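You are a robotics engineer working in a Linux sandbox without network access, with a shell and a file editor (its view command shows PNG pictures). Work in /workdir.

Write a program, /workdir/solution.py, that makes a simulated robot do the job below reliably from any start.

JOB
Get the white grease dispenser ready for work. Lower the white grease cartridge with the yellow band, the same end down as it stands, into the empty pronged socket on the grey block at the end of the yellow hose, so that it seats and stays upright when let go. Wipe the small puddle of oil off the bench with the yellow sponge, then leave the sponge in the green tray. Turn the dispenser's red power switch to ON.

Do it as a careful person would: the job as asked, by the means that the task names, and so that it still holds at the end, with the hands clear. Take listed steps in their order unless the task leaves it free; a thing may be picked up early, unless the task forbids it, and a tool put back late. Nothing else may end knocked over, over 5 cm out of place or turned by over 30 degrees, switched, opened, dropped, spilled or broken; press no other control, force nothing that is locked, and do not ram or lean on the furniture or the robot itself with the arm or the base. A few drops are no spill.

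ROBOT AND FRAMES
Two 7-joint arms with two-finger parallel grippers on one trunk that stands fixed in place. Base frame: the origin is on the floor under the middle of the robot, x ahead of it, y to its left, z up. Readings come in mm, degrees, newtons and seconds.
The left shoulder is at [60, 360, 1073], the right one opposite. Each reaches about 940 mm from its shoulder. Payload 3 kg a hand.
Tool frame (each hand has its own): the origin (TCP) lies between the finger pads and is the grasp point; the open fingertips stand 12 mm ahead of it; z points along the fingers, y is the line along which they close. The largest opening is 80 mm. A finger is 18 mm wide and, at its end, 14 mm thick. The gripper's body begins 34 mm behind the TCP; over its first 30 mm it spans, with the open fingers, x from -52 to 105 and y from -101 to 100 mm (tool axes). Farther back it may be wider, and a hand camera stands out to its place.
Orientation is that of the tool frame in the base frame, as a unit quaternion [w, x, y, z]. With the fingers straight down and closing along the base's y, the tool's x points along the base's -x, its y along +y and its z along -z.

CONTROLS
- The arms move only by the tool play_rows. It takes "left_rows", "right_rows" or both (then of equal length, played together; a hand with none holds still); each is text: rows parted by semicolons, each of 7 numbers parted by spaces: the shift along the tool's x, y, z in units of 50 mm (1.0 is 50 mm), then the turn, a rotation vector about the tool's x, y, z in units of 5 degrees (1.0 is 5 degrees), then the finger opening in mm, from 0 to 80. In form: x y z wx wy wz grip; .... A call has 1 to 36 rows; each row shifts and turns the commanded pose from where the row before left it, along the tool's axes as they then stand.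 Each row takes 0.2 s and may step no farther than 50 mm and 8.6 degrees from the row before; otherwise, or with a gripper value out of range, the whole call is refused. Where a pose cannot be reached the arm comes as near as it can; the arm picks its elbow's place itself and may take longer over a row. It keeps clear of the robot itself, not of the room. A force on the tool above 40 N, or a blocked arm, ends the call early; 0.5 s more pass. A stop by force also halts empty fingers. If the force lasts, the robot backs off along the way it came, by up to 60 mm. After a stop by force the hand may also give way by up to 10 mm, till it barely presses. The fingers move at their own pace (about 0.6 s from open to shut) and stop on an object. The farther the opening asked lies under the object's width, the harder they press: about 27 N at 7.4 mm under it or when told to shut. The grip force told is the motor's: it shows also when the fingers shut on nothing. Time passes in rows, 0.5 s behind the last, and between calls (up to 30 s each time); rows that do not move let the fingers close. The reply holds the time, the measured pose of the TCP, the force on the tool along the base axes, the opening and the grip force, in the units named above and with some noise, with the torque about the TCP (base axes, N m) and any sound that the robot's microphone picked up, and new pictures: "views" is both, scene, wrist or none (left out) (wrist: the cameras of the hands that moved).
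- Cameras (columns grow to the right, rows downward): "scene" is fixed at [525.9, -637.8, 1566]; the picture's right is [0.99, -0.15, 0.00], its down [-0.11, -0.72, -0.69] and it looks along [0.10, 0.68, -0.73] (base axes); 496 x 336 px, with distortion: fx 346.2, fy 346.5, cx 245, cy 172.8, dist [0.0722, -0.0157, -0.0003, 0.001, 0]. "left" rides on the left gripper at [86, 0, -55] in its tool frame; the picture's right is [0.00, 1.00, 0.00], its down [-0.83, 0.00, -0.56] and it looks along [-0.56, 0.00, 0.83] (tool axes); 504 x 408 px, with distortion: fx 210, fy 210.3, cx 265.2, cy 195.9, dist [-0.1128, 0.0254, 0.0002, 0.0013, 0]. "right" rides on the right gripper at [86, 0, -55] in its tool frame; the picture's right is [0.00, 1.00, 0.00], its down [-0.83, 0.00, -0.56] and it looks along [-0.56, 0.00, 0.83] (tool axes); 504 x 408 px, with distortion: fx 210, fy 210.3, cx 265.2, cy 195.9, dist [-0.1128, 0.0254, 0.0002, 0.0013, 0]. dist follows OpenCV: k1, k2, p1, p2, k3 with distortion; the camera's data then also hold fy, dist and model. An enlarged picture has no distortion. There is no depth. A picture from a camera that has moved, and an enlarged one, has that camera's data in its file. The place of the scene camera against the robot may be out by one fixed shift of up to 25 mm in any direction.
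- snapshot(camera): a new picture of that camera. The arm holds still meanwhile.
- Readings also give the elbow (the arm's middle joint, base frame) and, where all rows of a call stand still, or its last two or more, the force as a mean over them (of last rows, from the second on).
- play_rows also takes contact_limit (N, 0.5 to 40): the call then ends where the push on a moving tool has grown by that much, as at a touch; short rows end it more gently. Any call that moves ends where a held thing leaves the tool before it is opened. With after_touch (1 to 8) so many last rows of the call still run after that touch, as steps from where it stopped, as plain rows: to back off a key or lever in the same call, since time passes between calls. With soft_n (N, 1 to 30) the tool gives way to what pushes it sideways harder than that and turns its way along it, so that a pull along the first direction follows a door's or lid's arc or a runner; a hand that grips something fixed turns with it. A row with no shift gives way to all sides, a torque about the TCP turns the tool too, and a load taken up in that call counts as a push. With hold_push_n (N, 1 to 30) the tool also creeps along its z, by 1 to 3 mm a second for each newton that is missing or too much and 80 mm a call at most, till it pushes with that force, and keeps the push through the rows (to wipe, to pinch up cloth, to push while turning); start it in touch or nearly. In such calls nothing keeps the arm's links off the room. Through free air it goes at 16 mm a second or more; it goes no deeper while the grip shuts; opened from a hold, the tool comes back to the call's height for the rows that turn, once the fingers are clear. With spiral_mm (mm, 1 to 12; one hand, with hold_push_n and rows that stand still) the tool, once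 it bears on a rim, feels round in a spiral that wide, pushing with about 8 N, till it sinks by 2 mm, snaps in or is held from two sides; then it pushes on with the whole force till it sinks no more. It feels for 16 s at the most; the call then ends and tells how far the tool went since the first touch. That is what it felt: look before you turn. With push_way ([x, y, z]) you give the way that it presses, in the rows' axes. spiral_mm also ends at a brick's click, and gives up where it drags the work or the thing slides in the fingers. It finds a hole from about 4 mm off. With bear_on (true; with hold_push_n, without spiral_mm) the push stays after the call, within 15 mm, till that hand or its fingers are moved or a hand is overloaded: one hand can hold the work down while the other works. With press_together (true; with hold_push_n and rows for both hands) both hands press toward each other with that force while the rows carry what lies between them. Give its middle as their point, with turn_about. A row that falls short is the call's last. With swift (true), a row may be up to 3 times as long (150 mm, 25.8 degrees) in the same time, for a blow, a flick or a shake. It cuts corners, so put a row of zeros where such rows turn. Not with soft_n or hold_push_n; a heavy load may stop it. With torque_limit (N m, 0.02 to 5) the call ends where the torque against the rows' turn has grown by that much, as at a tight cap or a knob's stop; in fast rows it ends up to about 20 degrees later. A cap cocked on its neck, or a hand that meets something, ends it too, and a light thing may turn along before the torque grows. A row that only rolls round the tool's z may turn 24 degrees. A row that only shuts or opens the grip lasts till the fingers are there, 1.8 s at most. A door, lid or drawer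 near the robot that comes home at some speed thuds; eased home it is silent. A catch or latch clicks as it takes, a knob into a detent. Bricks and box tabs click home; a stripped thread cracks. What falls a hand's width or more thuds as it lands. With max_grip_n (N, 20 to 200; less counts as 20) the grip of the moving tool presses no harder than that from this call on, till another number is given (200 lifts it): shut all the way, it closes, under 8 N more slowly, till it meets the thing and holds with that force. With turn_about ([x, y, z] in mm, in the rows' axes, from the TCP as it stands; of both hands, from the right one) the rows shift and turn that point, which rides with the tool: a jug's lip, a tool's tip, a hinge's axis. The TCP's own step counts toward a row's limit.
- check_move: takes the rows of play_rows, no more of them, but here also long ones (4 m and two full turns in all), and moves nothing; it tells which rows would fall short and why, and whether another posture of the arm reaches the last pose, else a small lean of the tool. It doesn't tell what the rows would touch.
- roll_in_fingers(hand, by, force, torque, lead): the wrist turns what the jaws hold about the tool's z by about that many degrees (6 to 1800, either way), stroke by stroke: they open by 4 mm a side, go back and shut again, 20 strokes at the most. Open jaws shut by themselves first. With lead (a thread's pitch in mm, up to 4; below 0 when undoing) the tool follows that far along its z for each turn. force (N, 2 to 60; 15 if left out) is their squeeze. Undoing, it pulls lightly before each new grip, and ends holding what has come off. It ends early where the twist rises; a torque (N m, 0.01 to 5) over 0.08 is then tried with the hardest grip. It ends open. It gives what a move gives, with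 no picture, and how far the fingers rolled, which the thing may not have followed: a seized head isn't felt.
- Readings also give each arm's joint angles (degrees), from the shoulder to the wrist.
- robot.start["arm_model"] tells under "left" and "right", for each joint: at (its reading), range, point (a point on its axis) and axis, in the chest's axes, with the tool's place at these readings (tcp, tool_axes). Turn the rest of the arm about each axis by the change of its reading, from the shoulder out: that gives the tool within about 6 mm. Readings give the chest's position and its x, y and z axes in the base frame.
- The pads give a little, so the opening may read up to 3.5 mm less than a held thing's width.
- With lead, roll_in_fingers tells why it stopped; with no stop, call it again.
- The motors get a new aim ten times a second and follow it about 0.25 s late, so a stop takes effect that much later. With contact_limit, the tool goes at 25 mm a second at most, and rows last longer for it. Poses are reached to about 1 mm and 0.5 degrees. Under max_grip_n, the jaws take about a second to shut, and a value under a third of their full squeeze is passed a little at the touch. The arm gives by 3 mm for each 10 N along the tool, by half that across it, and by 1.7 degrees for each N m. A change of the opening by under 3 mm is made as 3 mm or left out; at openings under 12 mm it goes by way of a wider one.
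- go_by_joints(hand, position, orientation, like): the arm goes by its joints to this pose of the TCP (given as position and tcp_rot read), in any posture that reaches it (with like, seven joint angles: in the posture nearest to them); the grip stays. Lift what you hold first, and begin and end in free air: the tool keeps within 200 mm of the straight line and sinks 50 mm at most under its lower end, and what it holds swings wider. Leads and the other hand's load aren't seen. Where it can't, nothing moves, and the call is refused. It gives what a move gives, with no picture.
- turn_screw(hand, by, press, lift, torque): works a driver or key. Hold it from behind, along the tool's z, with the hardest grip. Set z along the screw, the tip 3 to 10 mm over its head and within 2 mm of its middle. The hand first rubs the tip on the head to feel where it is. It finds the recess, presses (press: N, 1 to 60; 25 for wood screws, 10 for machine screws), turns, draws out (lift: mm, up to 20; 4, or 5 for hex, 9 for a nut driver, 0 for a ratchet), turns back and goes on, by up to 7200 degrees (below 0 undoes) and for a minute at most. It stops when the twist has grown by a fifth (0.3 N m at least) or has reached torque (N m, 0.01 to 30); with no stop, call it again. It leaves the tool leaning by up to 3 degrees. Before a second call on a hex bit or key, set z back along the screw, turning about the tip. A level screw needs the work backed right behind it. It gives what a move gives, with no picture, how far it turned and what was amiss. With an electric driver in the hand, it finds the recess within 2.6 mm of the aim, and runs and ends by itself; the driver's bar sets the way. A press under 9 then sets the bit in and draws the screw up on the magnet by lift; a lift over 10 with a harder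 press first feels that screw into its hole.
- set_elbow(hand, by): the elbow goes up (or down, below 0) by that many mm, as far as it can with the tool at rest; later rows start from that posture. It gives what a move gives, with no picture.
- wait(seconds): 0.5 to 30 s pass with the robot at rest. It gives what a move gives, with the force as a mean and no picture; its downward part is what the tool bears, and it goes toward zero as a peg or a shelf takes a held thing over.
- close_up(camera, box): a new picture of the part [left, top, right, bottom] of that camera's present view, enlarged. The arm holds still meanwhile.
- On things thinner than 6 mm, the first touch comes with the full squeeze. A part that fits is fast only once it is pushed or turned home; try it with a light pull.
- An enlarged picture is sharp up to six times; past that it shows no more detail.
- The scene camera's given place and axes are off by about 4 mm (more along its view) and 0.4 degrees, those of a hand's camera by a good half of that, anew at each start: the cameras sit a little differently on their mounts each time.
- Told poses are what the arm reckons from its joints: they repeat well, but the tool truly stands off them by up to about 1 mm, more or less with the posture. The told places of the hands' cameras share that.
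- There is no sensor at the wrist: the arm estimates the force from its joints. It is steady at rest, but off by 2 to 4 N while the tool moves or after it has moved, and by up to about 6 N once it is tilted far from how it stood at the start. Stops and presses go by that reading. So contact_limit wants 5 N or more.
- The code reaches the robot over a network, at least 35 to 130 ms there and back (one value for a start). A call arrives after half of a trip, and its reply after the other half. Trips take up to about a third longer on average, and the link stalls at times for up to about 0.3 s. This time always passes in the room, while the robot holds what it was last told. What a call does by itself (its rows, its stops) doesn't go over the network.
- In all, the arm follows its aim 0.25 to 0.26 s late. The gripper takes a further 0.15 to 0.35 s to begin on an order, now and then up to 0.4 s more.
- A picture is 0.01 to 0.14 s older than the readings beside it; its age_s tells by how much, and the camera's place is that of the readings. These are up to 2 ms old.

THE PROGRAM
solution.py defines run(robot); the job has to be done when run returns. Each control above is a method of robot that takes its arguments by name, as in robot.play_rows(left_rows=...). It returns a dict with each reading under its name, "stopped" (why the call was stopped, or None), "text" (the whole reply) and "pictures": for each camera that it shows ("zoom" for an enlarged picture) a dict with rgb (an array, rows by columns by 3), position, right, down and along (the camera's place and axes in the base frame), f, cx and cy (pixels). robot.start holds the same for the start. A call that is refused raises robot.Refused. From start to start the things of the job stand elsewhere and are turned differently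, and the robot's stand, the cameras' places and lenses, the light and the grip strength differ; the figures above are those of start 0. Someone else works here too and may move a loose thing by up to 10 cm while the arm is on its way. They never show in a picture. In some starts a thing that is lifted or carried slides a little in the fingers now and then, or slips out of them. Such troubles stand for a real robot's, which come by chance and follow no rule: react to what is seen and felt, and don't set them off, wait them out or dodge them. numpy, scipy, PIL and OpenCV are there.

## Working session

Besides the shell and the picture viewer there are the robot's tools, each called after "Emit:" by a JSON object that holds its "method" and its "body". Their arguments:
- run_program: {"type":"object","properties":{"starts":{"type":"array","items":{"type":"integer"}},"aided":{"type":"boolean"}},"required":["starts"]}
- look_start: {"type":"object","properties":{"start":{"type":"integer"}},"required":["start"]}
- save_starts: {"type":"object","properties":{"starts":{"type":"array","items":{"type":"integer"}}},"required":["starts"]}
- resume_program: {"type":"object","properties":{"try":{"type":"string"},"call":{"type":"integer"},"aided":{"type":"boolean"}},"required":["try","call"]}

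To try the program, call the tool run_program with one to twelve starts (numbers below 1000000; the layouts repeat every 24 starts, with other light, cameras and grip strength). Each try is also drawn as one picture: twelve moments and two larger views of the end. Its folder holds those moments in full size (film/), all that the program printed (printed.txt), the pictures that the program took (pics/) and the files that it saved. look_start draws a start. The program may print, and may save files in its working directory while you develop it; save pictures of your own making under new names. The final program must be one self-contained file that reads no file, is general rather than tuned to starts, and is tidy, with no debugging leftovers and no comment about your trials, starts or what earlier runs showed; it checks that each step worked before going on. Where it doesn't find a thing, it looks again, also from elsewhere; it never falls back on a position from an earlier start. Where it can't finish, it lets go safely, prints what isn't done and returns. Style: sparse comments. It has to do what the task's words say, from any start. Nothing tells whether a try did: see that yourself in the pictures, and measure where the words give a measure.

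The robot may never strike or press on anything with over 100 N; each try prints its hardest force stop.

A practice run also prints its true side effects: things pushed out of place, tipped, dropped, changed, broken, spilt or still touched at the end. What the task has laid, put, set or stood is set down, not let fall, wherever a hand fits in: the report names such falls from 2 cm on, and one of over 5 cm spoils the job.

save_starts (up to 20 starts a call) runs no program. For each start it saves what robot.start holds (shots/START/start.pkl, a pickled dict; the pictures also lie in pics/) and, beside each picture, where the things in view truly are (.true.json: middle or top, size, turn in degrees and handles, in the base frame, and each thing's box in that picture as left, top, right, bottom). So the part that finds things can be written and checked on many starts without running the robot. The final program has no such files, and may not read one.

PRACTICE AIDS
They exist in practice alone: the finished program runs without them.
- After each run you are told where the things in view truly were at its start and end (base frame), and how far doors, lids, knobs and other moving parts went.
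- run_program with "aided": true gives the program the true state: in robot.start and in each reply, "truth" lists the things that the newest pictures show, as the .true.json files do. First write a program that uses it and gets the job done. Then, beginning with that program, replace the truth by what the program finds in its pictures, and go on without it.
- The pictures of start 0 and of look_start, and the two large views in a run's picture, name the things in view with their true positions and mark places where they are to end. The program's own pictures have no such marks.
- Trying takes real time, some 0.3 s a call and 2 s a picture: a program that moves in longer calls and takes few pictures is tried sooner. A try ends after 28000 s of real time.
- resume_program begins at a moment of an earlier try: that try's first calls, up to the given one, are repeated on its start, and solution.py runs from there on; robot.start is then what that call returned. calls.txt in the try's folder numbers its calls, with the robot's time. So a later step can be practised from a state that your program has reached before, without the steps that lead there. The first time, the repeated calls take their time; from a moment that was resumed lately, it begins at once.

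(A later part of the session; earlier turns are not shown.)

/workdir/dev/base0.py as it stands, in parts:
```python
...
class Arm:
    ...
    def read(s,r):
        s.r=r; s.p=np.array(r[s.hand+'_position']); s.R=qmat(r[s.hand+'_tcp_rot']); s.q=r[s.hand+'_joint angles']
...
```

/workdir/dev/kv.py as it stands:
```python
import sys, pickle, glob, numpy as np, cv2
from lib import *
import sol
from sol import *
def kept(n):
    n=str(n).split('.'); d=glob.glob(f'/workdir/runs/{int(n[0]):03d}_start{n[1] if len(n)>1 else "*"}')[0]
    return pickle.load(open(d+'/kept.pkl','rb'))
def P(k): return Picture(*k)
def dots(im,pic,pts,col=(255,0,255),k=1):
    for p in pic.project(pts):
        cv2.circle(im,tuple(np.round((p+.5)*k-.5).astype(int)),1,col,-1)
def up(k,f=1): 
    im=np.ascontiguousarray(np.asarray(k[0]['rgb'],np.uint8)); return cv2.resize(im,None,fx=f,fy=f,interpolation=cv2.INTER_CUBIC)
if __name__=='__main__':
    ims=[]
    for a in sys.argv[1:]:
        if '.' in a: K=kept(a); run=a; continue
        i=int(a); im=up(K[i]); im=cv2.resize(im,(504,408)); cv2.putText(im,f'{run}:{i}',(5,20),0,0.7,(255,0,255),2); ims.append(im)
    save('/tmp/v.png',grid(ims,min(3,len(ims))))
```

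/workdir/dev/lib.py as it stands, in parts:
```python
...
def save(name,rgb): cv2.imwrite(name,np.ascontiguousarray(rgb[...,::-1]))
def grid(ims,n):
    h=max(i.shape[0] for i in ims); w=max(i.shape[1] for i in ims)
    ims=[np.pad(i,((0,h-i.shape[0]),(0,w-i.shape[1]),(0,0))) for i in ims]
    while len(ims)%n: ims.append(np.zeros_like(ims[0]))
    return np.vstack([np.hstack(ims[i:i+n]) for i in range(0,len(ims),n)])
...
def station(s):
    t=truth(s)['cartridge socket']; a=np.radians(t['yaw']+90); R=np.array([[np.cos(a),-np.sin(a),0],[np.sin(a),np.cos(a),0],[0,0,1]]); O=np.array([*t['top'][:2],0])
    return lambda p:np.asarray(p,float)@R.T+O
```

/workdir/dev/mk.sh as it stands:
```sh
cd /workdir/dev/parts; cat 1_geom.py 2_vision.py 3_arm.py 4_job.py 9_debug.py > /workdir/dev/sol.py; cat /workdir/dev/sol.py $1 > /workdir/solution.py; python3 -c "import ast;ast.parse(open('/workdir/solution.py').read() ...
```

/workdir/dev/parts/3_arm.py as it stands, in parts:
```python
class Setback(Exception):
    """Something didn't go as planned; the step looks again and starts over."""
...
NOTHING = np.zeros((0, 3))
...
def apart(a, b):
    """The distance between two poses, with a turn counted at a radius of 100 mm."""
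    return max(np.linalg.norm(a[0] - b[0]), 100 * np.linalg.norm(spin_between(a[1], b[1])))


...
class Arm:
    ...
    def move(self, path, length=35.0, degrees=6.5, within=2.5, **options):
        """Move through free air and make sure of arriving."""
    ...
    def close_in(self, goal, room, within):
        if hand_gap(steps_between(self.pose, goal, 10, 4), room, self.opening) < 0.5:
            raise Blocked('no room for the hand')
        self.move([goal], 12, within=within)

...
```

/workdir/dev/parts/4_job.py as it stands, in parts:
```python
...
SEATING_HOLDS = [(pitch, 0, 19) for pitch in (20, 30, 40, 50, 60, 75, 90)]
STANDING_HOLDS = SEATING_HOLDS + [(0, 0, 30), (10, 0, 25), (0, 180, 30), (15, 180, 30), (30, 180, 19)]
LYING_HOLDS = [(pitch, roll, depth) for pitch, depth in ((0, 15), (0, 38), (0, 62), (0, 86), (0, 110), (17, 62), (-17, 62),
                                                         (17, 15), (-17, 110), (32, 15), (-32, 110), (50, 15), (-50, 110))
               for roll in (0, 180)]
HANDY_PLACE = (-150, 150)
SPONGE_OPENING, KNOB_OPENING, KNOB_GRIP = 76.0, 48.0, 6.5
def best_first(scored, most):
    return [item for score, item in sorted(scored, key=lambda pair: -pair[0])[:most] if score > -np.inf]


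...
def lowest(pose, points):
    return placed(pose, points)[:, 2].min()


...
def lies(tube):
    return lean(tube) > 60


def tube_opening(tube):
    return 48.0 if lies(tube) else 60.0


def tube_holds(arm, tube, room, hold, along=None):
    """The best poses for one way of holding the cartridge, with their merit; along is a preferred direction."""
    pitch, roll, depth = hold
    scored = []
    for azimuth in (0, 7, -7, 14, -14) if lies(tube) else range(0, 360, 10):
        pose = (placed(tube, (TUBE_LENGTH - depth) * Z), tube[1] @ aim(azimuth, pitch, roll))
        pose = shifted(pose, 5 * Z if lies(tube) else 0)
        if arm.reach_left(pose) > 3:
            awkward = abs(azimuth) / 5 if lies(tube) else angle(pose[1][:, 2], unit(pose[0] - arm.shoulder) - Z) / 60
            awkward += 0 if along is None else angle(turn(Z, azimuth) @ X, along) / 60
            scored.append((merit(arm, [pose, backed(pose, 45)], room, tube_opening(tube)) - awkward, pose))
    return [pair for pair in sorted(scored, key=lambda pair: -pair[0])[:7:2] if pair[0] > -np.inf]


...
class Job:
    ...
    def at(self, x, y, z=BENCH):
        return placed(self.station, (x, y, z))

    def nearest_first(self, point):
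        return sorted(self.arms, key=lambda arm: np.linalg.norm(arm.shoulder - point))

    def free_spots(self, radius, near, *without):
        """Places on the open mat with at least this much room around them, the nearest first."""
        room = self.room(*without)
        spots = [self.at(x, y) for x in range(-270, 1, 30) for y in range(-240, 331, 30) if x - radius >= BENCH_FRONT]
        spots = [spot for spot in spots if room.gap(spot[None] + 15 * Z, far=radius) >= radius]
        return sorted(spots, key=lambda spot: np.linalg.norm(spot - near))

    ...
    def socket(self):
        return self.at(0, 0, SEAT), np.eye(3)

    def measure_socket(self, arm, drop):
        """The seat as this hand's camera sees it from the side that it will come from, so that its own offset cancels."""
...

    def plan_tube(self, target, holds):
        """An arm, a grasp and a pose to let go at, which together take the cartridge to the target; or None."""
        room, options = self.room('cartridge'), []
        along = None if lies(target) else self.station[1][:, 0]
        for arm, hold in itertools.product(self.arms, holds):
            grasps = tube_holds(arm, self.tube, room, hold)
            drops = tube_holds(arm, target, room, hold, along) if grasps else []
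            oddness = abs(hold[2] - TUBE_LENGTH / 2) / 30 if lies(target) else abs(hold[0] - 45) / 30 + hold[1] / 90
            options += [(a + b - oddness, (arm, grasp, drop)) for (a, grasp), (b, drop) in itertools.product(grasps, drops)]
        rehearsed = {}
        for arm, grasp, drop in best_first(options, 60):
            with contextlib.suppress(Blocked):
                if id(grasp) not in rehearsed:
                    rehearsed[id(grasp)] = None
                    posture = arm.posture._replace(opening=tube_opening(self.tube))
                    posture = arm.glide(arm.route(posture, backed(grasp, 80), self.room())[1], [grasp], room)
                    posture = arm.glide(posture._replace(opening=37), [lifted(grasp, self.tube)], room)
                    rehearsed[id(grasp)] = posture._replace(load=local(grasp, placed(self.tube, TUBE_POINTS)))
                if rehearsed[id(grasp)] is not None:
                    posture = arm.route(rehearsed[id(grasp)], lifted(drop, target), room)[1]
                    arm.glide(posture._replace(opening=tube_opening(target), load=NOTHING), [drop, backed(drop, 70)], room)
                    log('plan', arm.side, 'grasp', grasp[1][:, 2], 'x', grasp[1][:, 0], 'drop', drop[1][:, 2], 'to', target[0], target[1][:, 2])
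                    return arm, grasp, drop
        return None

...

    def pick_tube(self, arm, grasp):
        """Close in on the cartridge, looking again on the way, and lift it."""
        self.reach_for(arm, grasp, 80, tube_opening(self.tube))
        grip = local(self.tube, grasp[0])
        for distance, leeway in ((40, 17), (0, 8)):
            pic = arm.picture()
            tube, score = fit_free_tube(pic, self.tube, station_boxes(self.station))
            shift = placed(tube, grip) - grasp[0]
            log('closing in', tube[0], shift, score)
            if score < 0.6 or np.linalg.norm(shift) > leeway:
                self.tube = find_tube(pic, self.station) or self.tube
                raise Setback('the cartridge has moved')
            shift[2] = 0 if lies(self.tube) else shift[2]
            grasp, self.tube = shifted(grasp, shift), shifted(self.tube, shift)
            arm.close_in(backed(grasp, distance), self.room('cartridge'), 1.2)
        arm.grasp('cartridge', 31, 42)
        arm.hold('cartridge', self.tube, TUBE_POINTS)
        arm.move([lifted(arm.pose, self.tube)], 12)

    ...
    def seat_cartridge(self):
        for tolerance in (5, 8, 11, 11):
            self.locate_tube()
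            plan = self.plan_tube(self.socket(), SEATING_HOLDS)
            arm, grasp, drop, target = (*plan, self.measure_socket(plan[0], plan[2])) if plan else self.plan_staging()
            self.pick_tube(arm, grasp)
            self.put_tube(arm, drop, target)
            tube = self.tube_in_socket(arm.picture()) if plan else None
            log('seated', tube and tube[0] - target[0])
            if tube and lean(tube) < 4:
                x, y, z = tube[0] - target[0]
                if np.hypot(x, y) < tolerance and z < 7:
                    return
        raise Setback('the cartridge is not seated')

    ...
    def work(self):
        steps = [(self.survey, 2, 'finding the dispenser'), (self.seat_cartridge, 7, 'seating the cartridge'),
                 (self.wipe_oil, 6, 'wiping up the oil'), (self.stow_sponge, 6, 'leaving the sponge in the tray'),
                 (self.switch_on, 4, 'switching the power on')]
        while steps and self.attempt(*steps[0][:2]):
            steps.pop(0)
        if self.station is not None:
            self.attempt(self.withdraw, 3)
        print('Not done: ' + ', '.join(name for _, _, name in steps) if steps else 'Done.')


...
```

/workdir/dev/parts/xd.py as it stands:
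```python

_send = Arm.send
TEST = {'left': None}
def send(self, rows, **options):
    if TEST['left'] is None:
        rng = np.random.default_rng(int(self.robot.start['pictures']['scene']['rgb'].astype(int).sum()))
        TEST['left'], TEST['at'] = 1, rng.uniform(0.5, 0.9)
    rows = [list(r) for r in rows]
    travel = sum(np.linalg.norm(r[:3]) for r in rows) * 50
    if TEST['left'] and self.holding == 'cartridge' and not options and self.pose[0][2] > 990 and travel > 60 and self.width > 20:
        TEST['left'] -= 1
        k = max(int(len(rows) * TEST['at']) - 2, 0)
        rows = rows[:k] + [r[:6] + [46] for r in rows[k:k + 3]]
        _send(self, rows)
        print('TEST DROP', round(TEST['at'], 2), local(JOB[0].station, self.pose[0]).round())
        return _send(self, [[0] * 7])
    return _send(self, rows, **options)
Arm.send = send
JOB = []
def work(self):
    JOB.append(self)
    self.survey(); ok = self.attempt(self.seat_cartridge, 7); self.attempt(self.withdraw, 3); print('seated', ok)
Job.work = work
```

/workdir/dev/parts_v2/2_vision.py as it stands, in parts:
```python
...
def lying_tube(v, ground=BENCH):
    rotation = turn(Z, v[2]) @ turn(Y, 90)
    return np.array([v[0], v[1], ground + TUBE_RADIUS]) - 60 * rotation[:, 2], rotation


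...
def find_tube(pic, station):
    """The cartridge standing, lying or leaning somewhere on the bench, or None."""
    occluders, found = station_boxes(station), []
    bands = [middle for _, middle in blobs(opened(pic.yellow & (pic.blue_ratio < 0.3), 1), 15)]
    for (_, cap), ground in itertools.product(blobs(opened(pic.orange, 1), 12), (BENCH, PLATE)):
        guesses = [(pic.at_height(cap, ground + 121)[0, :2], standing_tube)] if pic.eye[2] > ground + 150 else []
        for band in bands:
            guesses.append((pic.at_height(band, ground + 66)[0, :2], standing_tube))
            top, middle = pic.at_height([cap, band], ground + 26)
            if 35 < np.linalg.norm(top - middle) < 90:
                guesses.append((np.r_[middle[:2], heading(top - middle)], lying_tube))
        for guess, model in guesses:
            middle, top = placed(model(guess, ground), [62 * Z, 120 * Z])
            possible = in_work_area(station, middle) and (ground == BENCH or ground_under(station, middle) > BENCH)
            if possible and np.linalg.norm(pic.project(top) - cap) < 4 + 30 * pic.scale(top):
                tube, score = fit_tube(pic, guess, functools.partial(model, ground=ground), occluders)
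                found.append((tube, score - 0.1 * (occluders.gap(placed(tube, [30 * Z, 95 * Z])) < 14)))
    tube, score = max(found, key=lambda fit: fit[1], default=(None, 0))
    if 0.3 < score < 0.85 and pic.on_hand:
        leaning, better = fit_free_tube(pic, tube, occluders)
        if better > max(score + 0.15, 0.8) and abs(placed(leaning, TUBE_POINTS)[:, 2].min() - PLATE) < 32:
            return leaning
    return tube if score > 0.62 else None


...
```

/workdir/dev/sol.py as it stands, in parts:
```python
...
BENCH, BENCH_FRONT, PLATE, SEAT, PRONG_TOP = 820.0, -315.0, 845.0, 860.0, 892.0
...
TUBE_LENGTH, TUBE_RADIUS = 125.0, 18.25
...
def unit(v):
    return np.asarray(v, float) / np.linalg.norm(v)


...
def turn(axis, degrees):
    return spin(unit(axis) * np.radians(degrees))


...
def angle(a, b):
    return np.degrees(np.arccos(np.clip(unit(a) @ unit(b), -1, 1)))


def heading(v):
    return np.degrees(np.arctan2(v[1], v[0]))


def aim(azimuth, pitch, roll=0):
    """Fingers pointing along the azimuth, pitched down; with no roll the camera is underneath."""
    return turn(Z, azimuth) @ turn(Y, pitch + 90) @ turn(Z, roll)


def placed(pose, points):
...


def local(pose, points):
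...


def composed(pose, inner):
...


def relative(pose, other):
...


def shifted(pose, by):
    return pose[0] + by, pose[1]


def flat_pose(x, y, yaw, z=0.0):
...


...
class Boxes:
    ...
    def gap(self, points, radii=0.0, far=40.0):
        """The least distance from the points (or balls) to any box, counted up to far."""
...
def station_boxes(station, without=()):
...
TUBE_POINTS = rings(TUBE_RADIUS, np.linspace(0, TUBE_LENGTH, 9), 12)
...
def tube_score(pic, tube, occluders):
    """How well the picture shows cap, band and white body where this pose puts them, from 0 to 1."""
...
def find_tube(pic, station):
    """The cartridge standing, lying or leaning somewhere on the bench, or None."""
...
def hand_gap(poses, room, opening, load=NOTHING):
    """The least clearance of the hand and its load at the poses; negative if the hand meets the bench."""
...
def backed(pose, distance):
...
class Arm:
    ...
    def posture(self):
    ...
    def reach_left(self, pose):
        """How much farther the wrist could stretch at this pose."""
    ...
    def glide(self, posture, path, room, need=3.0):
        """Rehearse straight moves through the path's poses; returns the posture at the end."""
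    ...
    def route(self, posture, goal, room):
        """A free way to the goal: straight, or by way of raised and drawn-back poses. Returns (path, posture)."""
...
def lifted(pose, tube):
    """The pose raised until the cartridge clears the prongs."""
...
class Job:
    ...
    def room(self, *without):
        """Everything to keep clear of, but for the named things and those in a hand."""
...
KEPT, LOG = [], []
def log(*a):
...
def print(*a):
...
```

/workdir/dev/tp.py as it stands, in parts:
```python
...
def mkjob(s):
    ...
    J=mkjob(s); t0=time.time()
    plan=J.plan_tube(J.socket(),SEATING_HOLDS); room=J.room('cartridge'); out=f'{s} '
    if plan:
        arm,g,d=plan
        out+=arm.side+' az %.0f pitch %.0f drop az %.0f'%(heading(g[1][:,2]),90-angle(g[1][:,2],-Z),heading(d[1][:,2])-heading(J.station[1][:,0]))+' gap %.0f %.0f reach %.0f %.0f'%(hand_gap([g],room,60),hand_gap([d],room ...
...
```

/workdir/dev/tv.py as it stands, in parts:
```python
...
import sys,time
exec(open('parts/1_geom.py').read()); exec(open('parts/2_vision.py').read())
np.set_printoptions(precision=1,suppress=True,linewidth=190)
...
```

View /tmp/v.png

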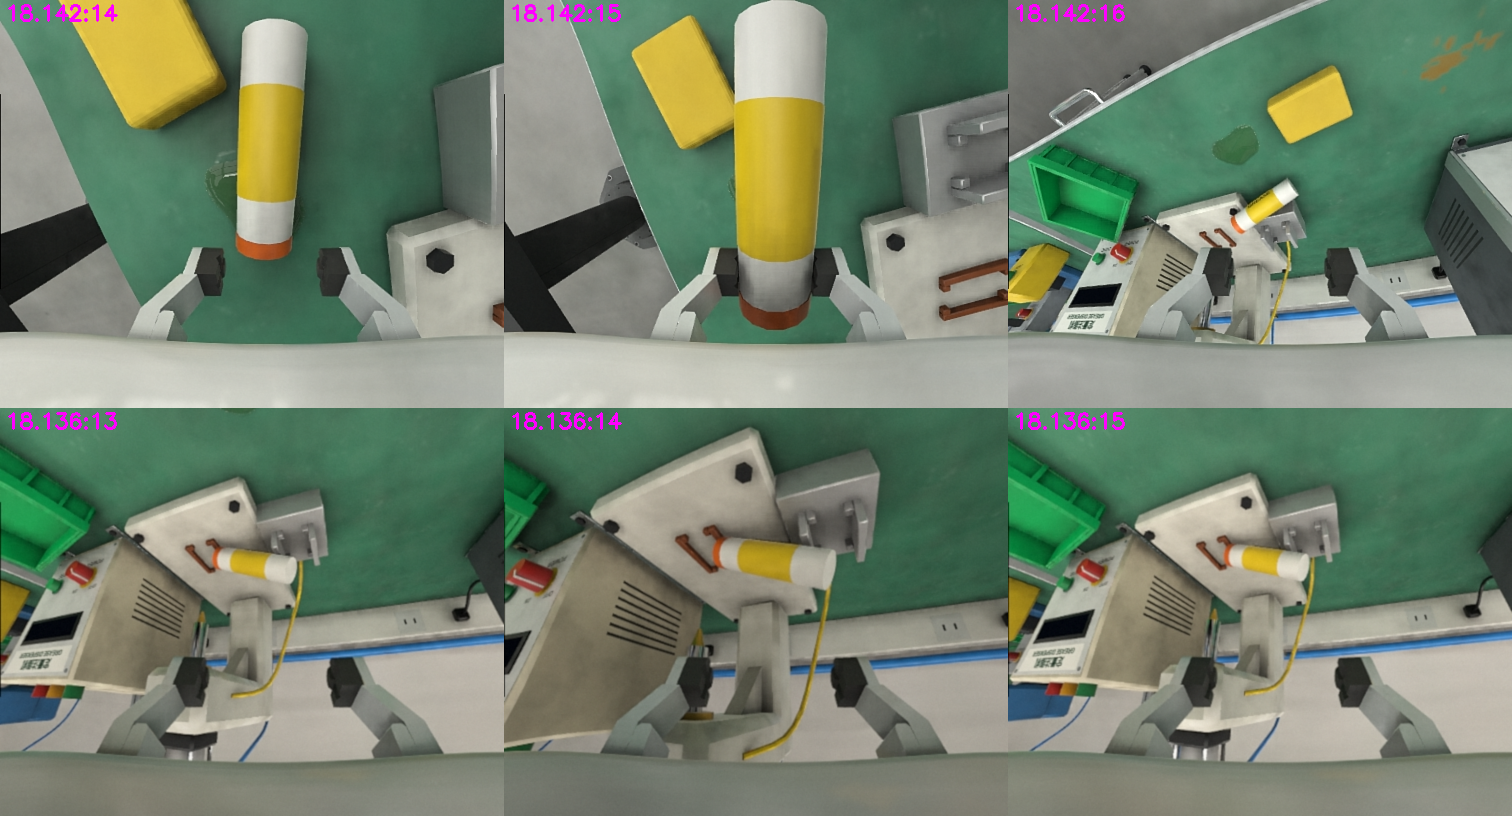

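```bash
cd /workdir/dev; sh mk.sh; cat > tq.py <<'E'
import os; os.environ['OMP_NUM_THREADS']='1'; os.environ['OPENBLAS_NUM_THREADS']='1'
from tp import *
def tube_of(foot,axis):
    axis=unit(axis); return np.array(foot,float), turn(Z,heading(axis))@turn(Y,angle(axis,Z))
cases={142:tube_of([799.3,123.2,834],[.23,-.94,.27])}
ax=unit([0,-0.88,-0.47]); cases[136]=tube_of(np.array([931,50,893])-62.5*ax,ax)
if __name__=='__main__':
  for s,t in cases.items():
    J=mkjob(s%24); J.tube=t; room=J.room('cartridge'); builtins.print('==',s, local(J.station,placed(t,[0*Z,125*Z])))
    for arm in J.arms:
     for pitch,roll,depth in itertools.product((0,17,-17,32,-32,50,-50,70,-70),(0,180),(10,15,38,62,86,110,116)):
        out=[]
        for az in (0,14,-14,28,-28,42,-42,60,-60):
            pose=shifted((placed(J.tube,(125-depth)*Z),J.tube[1]@aim(az,pitch,roll)),5*Z)
            r=arm.reach_left(pose)
            if r<3: continue
            g=hand_gap([pose,backed(pose,45)],room,46); res=''
            if g>=1.5:
                try:
                    st='route'; p=arm.route(arm.posture._replace(opening=46),backed(pose,80),J.room())[1]
                    st='down'; p=arm.glide(p,[pose],room,1.5); st='lift'; p=arm.glide(p._replace(opening=37),[lifted(pose,J.tube)],room,0); res='OK'
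                except Blocked as e: res=st+':'+str(e)[:14]
                out.append(f'az{az} r{r:.0f} g{g:.0f} {res}')
        if out: builtins.print(arm.side,(pitch,roll,depth),' | '.join(out))
E
python3 tq.py | cut -c1-200 | head -70
```

```text
== 142 [[-90.7   58.2  834.  ]
 [-62.08 -58.75 867.59]]
left (0, 0, 116) az0 r52 g2 OK
left (0, 180, 116) az0 r52 g2 OK
left (17, 0, 38) az28 r43 g2 OK
left (17, 0, 116) az0 r23 g4 OK
left (17, 180, 38) az28 r43 g2 route:no free way
left (17, 180, 116) az0 r23 g4 route:no free way
right (17, 0, 38) az28 r28 g2 OK
right (17, 180, 38) az28 r28 g2 OK
== 136 [[  -9.     -9.87  922.44]
 [  -9.   -120.13  863.56]]
left (0, 0, 110) az60 r14 g2 OK
left (0, 0, 116) az60 r16 g2 OK
left (0, 180, 110) az60 r14 g2 route:no free way
left (0, 180, 116) az60 r16 g2 route:no free way
left (-17, 0, 116) az60 r21 g6 OK
left (-17, 180, 116) az60 r21 g6 OK
left (-32, 0, 116) az60 r20 g4 OK
left (-32, 180, 116) az60 r20 g4 OK
left (-50, 0, 116) az60 r11 g3 OK
left (-50, 180, 116) az60 r11 g3 OK
```

```bash
cd /workdir/dev; cat > tr.py <<'E'
from kv import *
import time
K=kept('18.136'); st=flat_pose(935.06,117.84,0.18); occ=station_boxes(st)
ims=[]
for i in (9,11,12,13,14,15,17,18,19,20,21):
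    pic=P(K[i]); t0=time.time(); t=find_tube(pic,st)
    builtins.print(i,t and (local(st,placed(t,62.5*Z)),t[1][:,2],round(tube_score(pic,t,occ),2)),'%.1fs'%(time.time()-t0))
    im=up(K[i],2)
    if i in (13,14,18):
        m=cv2.resize(pic.orange.astype(np.uint8),None,fx=2,fy=2)>0; im[m]=(255,0,0)
        m=cv2.resize((pic.yellow&(pic.blue_ratio<0.3)).astype(np.uint8),None,fx=2,fy=2)>0; im[m]=(0,0,255)
        if t: dots(im,pic,placed(t,TUBE_POINTS),k=2)
        ims.append(im[100:600,200:800])
save('/tmp/v.png',grid(ims,3))
E
python3 tr.py
```

```text
9 None 0.3s
11 None 0.4s
12 (array([ -1.08, -65.96, 888.12]), array([-0.01, -0.92, -0.38]), np.float64(0.84)) 0.4s
13 (array([  53.  , -106.09,  838.25]), array([-0.56, -0.83,  0.  ]), np.float64(0.91)) 0.4s
14 (array([  4.1 , -73.63, 880.63]), array([-0.06, -0.93, -0.37]), np.float64(0.98)) 0.6s
15 (array([  52.74, -104.63,  838.25]), array([-0.57, -0.82,  0.  ]), np.float64(0.91)) 0.4s
17 None 0.3s
18 (array([ 57.95, -94.28, 838.25]), array([-0.53, -0.85,  0.  ]), np.float64(0.9)) 0.4s
19 (array([ -1.38, -69.72, 884.59]), array([-0.01, -0.91, -0.41]), np.float64(0.98)) 0.8s
20 (array([  54.43, -104.14,  838.25]), array([-0.57, -0.82,  0.  ]), np.float64(0.91)) 0.4s
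21 (array([  1.06, -71.41, 883.88]), array([-0.02, -0.92, -0.39]), np.float64(0.96)) 0.9s
```

View /tmp/v.png

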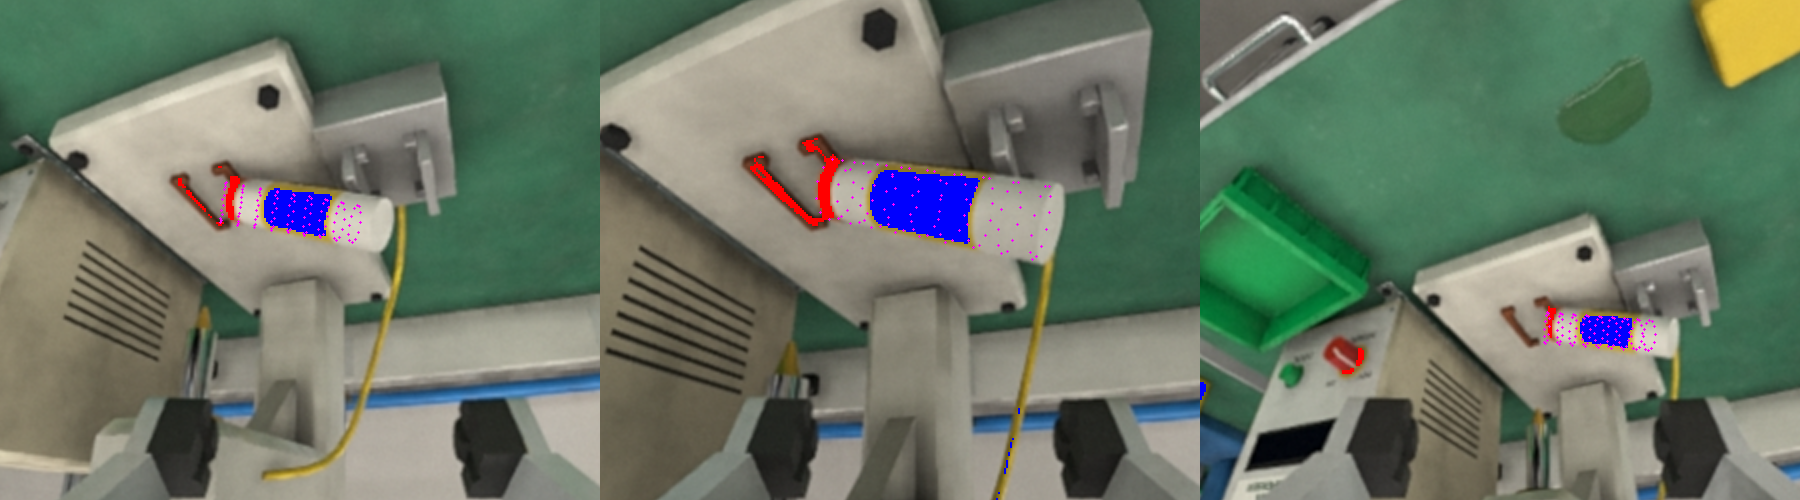

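```bash
cd /workdir/dev; cp -r parts parts_v3; python3 - <<'E'
import re
def sub(f,a,b):
    s=open(f).read(); assert s.count(a)==1,(f,a,s.count(a)); open(f,'w').write(s.replace(a,b))
V,A,J='parts/2_vision.py','parts/3_arm.py','parts/4_job.py'
sub(V,"score - 0.1 * (occluders.gap(placed(tube, [30 * Z, 95 * Z])) < 14)","score - 0.25 * (occluders.gap(placed(tube, [30 * Z, 95 * Z])) < 12)")
sub(A,"self.move([goal], 12, within=within)","self.move([goal], 12, within=within, contact_limit=12)")
sub(J,'''LYING_HOLDS = [(pitch, roll, depth) for pitch, depth in ((0, 15), (0, 38), (0, 62), (0, 86), (0, 110), (17, 62), (-17, 62),
                                                         (17, 15), (-17, 110), (32, 15), (-32, 110), (50, 15), (-50, 110))
               for roll in (0, 180)]
''','''LYING_HOLDS = list(itertools.product((0, 17, -17, 32, -32, 50, -50), (0, 180), (11, 36, 62, 88, 115)))
LYING_AZIMUTHS = (0, 7, -7, 14, -14, 28, -28, 42, -42, 58, -58)
''')
sub(J,"return 48.0 if lies(tube) else 60.0","return 45.0 if lies(tube) else 60.0")
sub(J,'''    for azimuth in (0, 7, -7, 14, -14) if lies(tube) else range(0, 360, 10):
        pose = (placed(tube, (TUBE_LENGTH - depth) * Z), tube[1] @ aim(azimuth, pitch, roll))
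        pose = shifted(pose, 5 * Z if lies(tube) else 0)
        if arm.reach_left(pose) > 3:
            awkward = abs(azimuth) / 5 if lies(tube) else angle(pose[1][:, 2], unit(pose[0] - arm.shoulder) - Z) / 60
            awkward += 0 if along is None else angle(turn(Z, azimuth) @ X, along) / 60
''','''    for azimuth in LYING_AZIMUTHS if lies(tube) else range(0, 360, 10):
        inward = turn(Z, azimuth) @ X
        pose = composed(tube, ((TUBE_LENGTH - depth) * Z - 5 * lies(tube) * inward, aim(azimuth, pitch, roll)))
        if arm.reach_left(pose) > 3:
            awkward = abs(azimuth) / 5 if lies(tube) else angle(pose[1][:, 2], unit(pose[0] - arm.shoulder) - Z) / 60
            awkward += 0 if along is None else angle(inward, along) / 60
''')
s=open(J).read()
a=s.index("    def plan_tube(self"); b=s.index("    def pick_tube(self")
s=s[:a]+'''    def rehearse_pick(self, arm, grasp):
        """The arm's posture once it has lifted the cartridge with this grasp, or None."""
        room, posture = self.room('cartridge'), arm.posture._replace(opening=tube_opening(self.tube))
        try:
            posture = arm.glide(arm.route(posture, backed(grasp, 80), self.room())[1], [grasp], room)
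            posture = arm.glide(posture._replace(opening=37), [lifted(grasp, self.tube)], room)
        except Blocked:
            return None
        return posture._replace(load=local(grasp, placed(self.tube, TUBE_POINTS)))

    def plan_tube(self, targets, holds):
        """An arm, a grasp and a pose to let go at for the first target that can be served, and that target; or None."""
        room, picked = self.room('cartridge'), {}
        grasps = {(arm, hold): tube_holds(arm, self.tube, room, hold) for arm in self.arms for hold in holds}
        for target in targets:
            options = []
            for (arm, hold), takes in grasps.items():
                takes = [(score, grasp) for score, grasp in takes if picked.get(id(grasp), True)]
                drops = tube_holds(arm, target, room, hold, None if lies(target) else self.station[1][:, 0]) if takes else []
                oddness = abs(hold[2] - TUBE_LENGTH / 2) / 30 if lies(target) else abs(hold[0] - 45) / 30 + hold[1] / 90
                options += [(a + b - oddness, (arm, grasp, drop)) for a, grasp in takes for b, drop in drops]
            for arm, grasp, drop in best_first(options, 60):
                if id(grasp) not in picked:
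                    picked[id(grasp)] = self.rehearse_pick(arm, grasp)
                with contextlib.suppress(Blocked):
                    if picked[id(grasp)]:
                        posture = arm.route(picked[id(grasp)], lifted(drop, target), room)[1]
                        arm.glide(posture._replace(opening=tube_opening(target), load=NOTHING), [drop, backed(drop, 70)], room)
                        log('plan', arm.side, 'grasp', grasp[1][:, 2], 'x', grasp[1][:, 0], 'at', local(self.tube, grasp[0]), 'gap', hand_gap([grasp], room, tube_opening(self.tube)), 'drop', drop[1][:, 2], 'to', target[0], target[1][:, 2])
                        return arm, grasp, drop, target
        return None

    def plan_staging(self):
        """A plan that takes the cartridge to a handier place, for when no grasp takes it straight to the socket."""
        spots = self.free_spots(75, self.at(*HANDY_PLACE), 'cartridge')[:13:4]
        standing = [(spot, np.eye(3)) for spot in spots]
        lying = [lying_tube([*spot[:2], heading(spot - self.nearest_first(spot)[0].shoulder) + aside])
                 for aside in (90, -90, 45, -45, 0, 135, -135, 180) for spot in spots]
        for targets, holds in [(standing, STANDING_HOLDS)] + lies(self.tube) * [(lying, LYING_HOLDS)]:
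            plan = self.plan_tube([target for target in targets if apart(target, self.tube) > 40], holds)
            if plan:
                return plan
        raise Setback('no grasp reaches the cartridge')

'''.replace("[(standing, STANDING_HOLDS)] + lies(self.tube) * [(lying, LYING_HOLDS)]","((standing, STANDING_HOLDS), (lying if lies(self.tube) else [], LYING_HOLDS))")+s[b:]
open(J,'w').write(s)
sub(J,'''            plan = self.plan_tube(self.socket(), SEATING_HOLDS)
            arm, grasp, drop, target = (*plan, self.measure_socket(plan[0], plan[2])) if plan else self.plan_staging()
''','''            plan = self.plan_tube([self.socket()], SEATING_HOLDS)
            arm, grasp, drop, target = plan or self.plan_staging()
            target = self.measure_socket(arm, drop) if plan else target
''')
sub(J,'''            shift[2] = 0 if lies(self.tube) else shift[2]
''','''            if lies(self.tube):
                shift[2] = max(shift[2], BENCH - lowest(self.tube, TUBE_POINTS))
''')
sub(J,"(self.seat_cartridge, 7,","(self.seat_cartridge, 12,")
sub(J,"(self.wipe_oil, 6,","(self.wipe_oil, 9,")
sub(J,"(self.stow_sponge, 6,","(self.stow_sponge, 9,")
E
sed -i 's/J.plan_tube(J.socket(),/J.plan_tube([J.socket()],/; s/arm,g,d=plan/arm,g,d,_=plan/' tp.py tl.py; sed -i 's/seat_cartridge, 7/seat_cartridge, 12/' parts/xd.py
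sh mk.sh; python3 tr.py; cat >> tq.py <<'E'
E
cat > tq2.py <<'E'
from tq import *
for s,t in cases.items():
    J=mkjob(s%24); J.tube=t; t0=time.time()
    try:
        for st in range(4):
            if J.plan_tube([J.socket()],SEATING_HOLDS): builtins.print(sol.LOG[-1]); break
            J.tube=J.plan_staging()[3]; builtins.print(sol.LOG[-1])
    except Setback as e: builtins.print(e)
    builtins.print(s,time.time()-t0)
E
python3 tq2.py; nproc
```

```text
9 None 0.3s
11 None 0.4s
12 (array([ -1.08, -65.96, 888.12]), array([-0.01, -0.92, -0.38]), np.float64(0.84)) 0.4s
13 (array([  5.88, -74.06, 877.93]), array([-0.03, -0.92, -0.4 ]), np.float64(0.87)) 0.4s
14 (array([ -2.28, -70.36, 885.71]), array([-0.01, -0.91, -0.4 ]), np.float64(0.96)) 0.7s
15 (array([  4.13, -73.06, 879.02]), array([-0.03, -0.92, -0.4 ]), np.float64(0.92)) 0.4s
17 None 0.2s
18 (array([ 19.92, -84.41, 863.25]), array([-0.54, -0.84,  0.  ]), np.float64(0.73)) 0.4s
19 (array([ -1.38, -69.72, 884.59]), array([-0.01, -0.91, -0.41]), np.float64(0.98)) 0.8s
20 (array([  4.48, -72.5 , 879.48]), array([-0.03, -0.92, -0.4 ]), np.float64(0.92)) 0.4s
21 (array([  1.06, -71.41, 883.88]), array([-0.02, -0.92, -0.39]), np.float64(0.96)) 0.9s
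plan left grasp [ 0.11  0.05 -0.99] x [-0.27  0.96  0.02] at [-4.96 -0.61 10.  ] gap 4.92 drop [-0.17 -0.26 -0.95] to [758.   156.21 838.25] [0.2  0.98 0.  ]
plan left grasp [ 0.  0. -1.] x [0.2  0.98 0.  ] at [-5. -0. 95.] gap 33.04 drop [ 0.64 -0.77  0.  ] to [770. 215. 820.] [0. 0. 1.]
plan left grasp [ 0.63 -0.11 -0.77] x [-0.75  0.13 -0.64] at [  0.   0. 106.] gap 40.0 drop [ 0.56 -0.32 -0.77] to [890.  65. 860.] [0. 0. 1.]
142 2.6632239818573
no grasp reaches the cartridge
136 0.22685623168945312
2
```

```bash
cd /workdir/dev; cat > tq3.py <<'E'
from tq import *
t=cases[136]
for s in range(24):
    J=mkjob(s); st=mkjob(136%24).station; J.tube=composed(J.station,relative(st,t)); t0=time.time(); res='ok'
    try:
        for k in range(4):
            if J.plan_tube([J.socket()],SEATING_HOLDS): break
            J.tube=J.plan_staging()[3]
    except Setback as e: res='FAIL'
    builtins.print(s,J.station[0][:2].round(),res,k,end=' | ')
E
python3 tq3.py; echo; N=2 timeout 550 python3 tl.py 4
```

```text
0 [890. 115.] ok 1 | 1 [548. 711.] ok 1 | 2 [940.  65.] FAIL 0 | 3 [890.  15.] ok 3 | 4 [890. 115.] ok 1 | 5 [890.  65.] ok 2 | 6 [890.  15.] ok 3 | 7 [890. 115.] ok 1 | 8 [890.  65.] ok 2 | 9 [890.  65.] ok 2 | 10 [890. 115.] ok 1 | 11 [890.  65.] ok 2 | 12 [890.  65.] ok 2 | 13 [840.  15.] ok 3 | 14 [583. 605.] ok 1 | 15 [890.  65.] ok 2 | 16 [940. 115.] FAIL 0 | 17 [890.  65.] ok 2 | 18 [890. 115.] ok 1 | 19 [890.  15.] ok 3 | 20 [890. 115.] ok 1 | 21 [890. 115.] ok 1 | 22 [890.  65.] ok 2 | 23 [890.  15.] ok 3 | 
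2 3 FAIL 0 [ 57. 132.] -113 rel -103 dist 951 gap 19 0s
4 0 FAIL 0 [ 17. 207.] 130 rel 132 dist 847 gap 51 1s
6 0 FAIL 0 [ 39. 182.] -43 rel -31 dist 883 gap 83 0s
6 1 FAIL 0 [89. 41.] -75 rel -56 dist 967 gap 19 0s
6 2 FAIL 0 [16. 85.] -165 rel -147 dist 885 gap 5 0s
8 0 FAIL 0 [77. 78.] -98 rel -84 dist 932 gap 2 0s
9 0 FAIL 0 [102. 212.] 58 rel 63 dist 936 gap 42 0s
10 3 FAIL 0 [30. 88.] -173 rel -162 dist 874 gap 17 0s
11 1 FAIL 0 [94. 71.] -38 rel -23 dist 951 gap 31 0s
11 2 FAIL 0 [ 53. 114.] 110 rel 121 dist 901 gap 10 0s
16 2 FAIL 0 [33. 95.] 175 rel -176 dist 925 gap 30 0s
16 3 FAIL 0 [ 79. 195.] -6 rel -2 dist 960 gap 99 1s
20 1 FAIL 0 [-34. 232.] -14 rel -12 dist 795 gap 56 0s
21 0 FAIL 0 [ 92. 144.] -158 rel -151 dist 927 gap 57 0s
21 2 FAIL 0 [157. 224.] -105 rel -103 dist 987 gap 33 0s
22 1 FAIL 0 [ 14. 135.] -109 rel -97 dist 859 gap 22 0s
Counter({('ok', 0): 34, ('ok', 1): 24, ('ok', 2): 22, ('FAIL', 0): 16}) 13
```

```bash
cd /workdir/dev; python3 tp.py | cut -c1-150 | awk '{print}' | head -24; sh mk.sh
```

```text
0 left az -10 pitch 50 drop az -30 gap 40 27 reach 162 51 | wipe [25, 0] tray [0, 18] right stroke 33 5.38 52.0 0.9s
1 left az 120 pitch 50 drop az -35 gap 18 35 reach 223 308 | wipe [25, 0] tray [18, 0] left stroke 33 5.38 52.0 2.9s
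2 left az 30 pitch 30 drop az -20 gap 23 33 reach 156 10 | wipe [25, 0] tray [0, 14] right stroke 33 5.38 52.0 1.7s
3 left az -10 pitch 40 drop az -30 gap 40 38 reach 233 34 | wipe [25, 25] tray [0, 18] right stroke 33 5.38 52.0 1.1s
4 left az 40 pitch 50 drop az -30 gap 39 27 reach 110 51 | wipe [25, 0] tray [0, 18] right stroke 33 5.38 52.0 0.9s
5 left az 30 pitch 50 drop az -30 gap 27 27 reach 50 37 | wipe [25, 25] tray [0, 10] right stroke 33 5.38 52.0 0.9s
6 left az -10 pitch 40 drop az -30 gap 32 38 reach 208 33 | wipe [25, 25] tray [0, 18] right stroke 33 5.38 52.0 1.1s
7 left az 0 pitch 50 drop az -30 gap 40 27 reach 262 51 | wipe [18, 0] tray [18, 18] right stroke 33 5.38 52.0 1.0s
8 left az -10 pitch 50 drop az -30 gap 40 27 reach 85 37 | wipe [25, 25] tray [18, 18] right stroke 33 5.38 52.0 1.1s
9 left az 10 pitch 40 drop az -30 gap 26 38 reach 116 51 | wipe [25, 25] tray [0, 12] right stroke 33 5.38 52.0 1.0s
10 left az 10 pitch 50 drop az -30 gap 30 27 reach 203 51 | wipe [25, 0] tray [0, 18] right stroke 33 5.38 52.0 0.8s
11 left az -10 pitch 50 drop az -30 gap 40 27 reach 230 37 | wipe [25, 25] tray [0, 15] right stroke 33 5.38 52.0 1.1s
12 left az -20 pitch 50 drop az -30 gap 40 27 reach 218 37 | wipe [25, 25] tray [0, 10] right stroke 33 5.38 52.0 1.0s
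13 left az -10 pitch 50 drop az -30 gap 40 27 reach 175 66 | wipe [25, 25] tray [0, 18] right stroke 33 5.38 52.0 1.2s
14 left az 120 pitch 60 drop az -35 gap 17 24 reach 309 317 | wipe [25, 0] tray [18, 0] left stroke 33 5.38 52.0 3.9s
15 left az -10 pitch 50 drop az -30 gap 40 27 reach 236 37 | wipe [25, 25] tray [18, 18] right stroke 33 5.38 52.0 1.1s
16 left az -10 pitch 30 drop az -20 gap 40 33 reach 73 24 | wipe [25, 0] tray [0, 5] right stroke 33 5.38 52.0 0.6s
17 left az -10 pitch 50 drop az -30 gap 40 27 reach 256 37 | wipe [25, 25] tray [0, 16] right stroke 33 5.38 52.0 1.0s
18 left az 0 pitch 50 drop az -30 gap 40 27 reach 219 51 | wipe [25, 0] tray [18, 18] right stroke 33 5.38 52.0 0.9s
19 left az -10 pitch 40 drop az -30 gap 40 38 reach 265 33 | wipe [25, 25] tray [0, 18] right stroke 33 5.38 52.0 1.0s
20 left az 10 pitch 50 drop az -30 gap 25 27 reach 200 52 | wipe [25, 0] tray [0, 8] right stroke 33 5.38 52.0 0.8s
21 left az 50 pitch 30 drop az -20 gap 8 33 reach 25 72 | wipe [25, 0] tray [18, 18] right stroke 33 5.38 52.0 1.1s
22 left az -10 pitch 50 drop az -30 gap 40 27 reach 314 37 | wipe [25, 25] tray [0, 11] right stroke 33 5.38 52.0 0.9s
23 left az -20 pitch 40 drop az -30 gap 29 38 reach 191 33 | wipe [25, 25] tray [0, 9] right stroke 33 5.38 52.0 1.0s
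```

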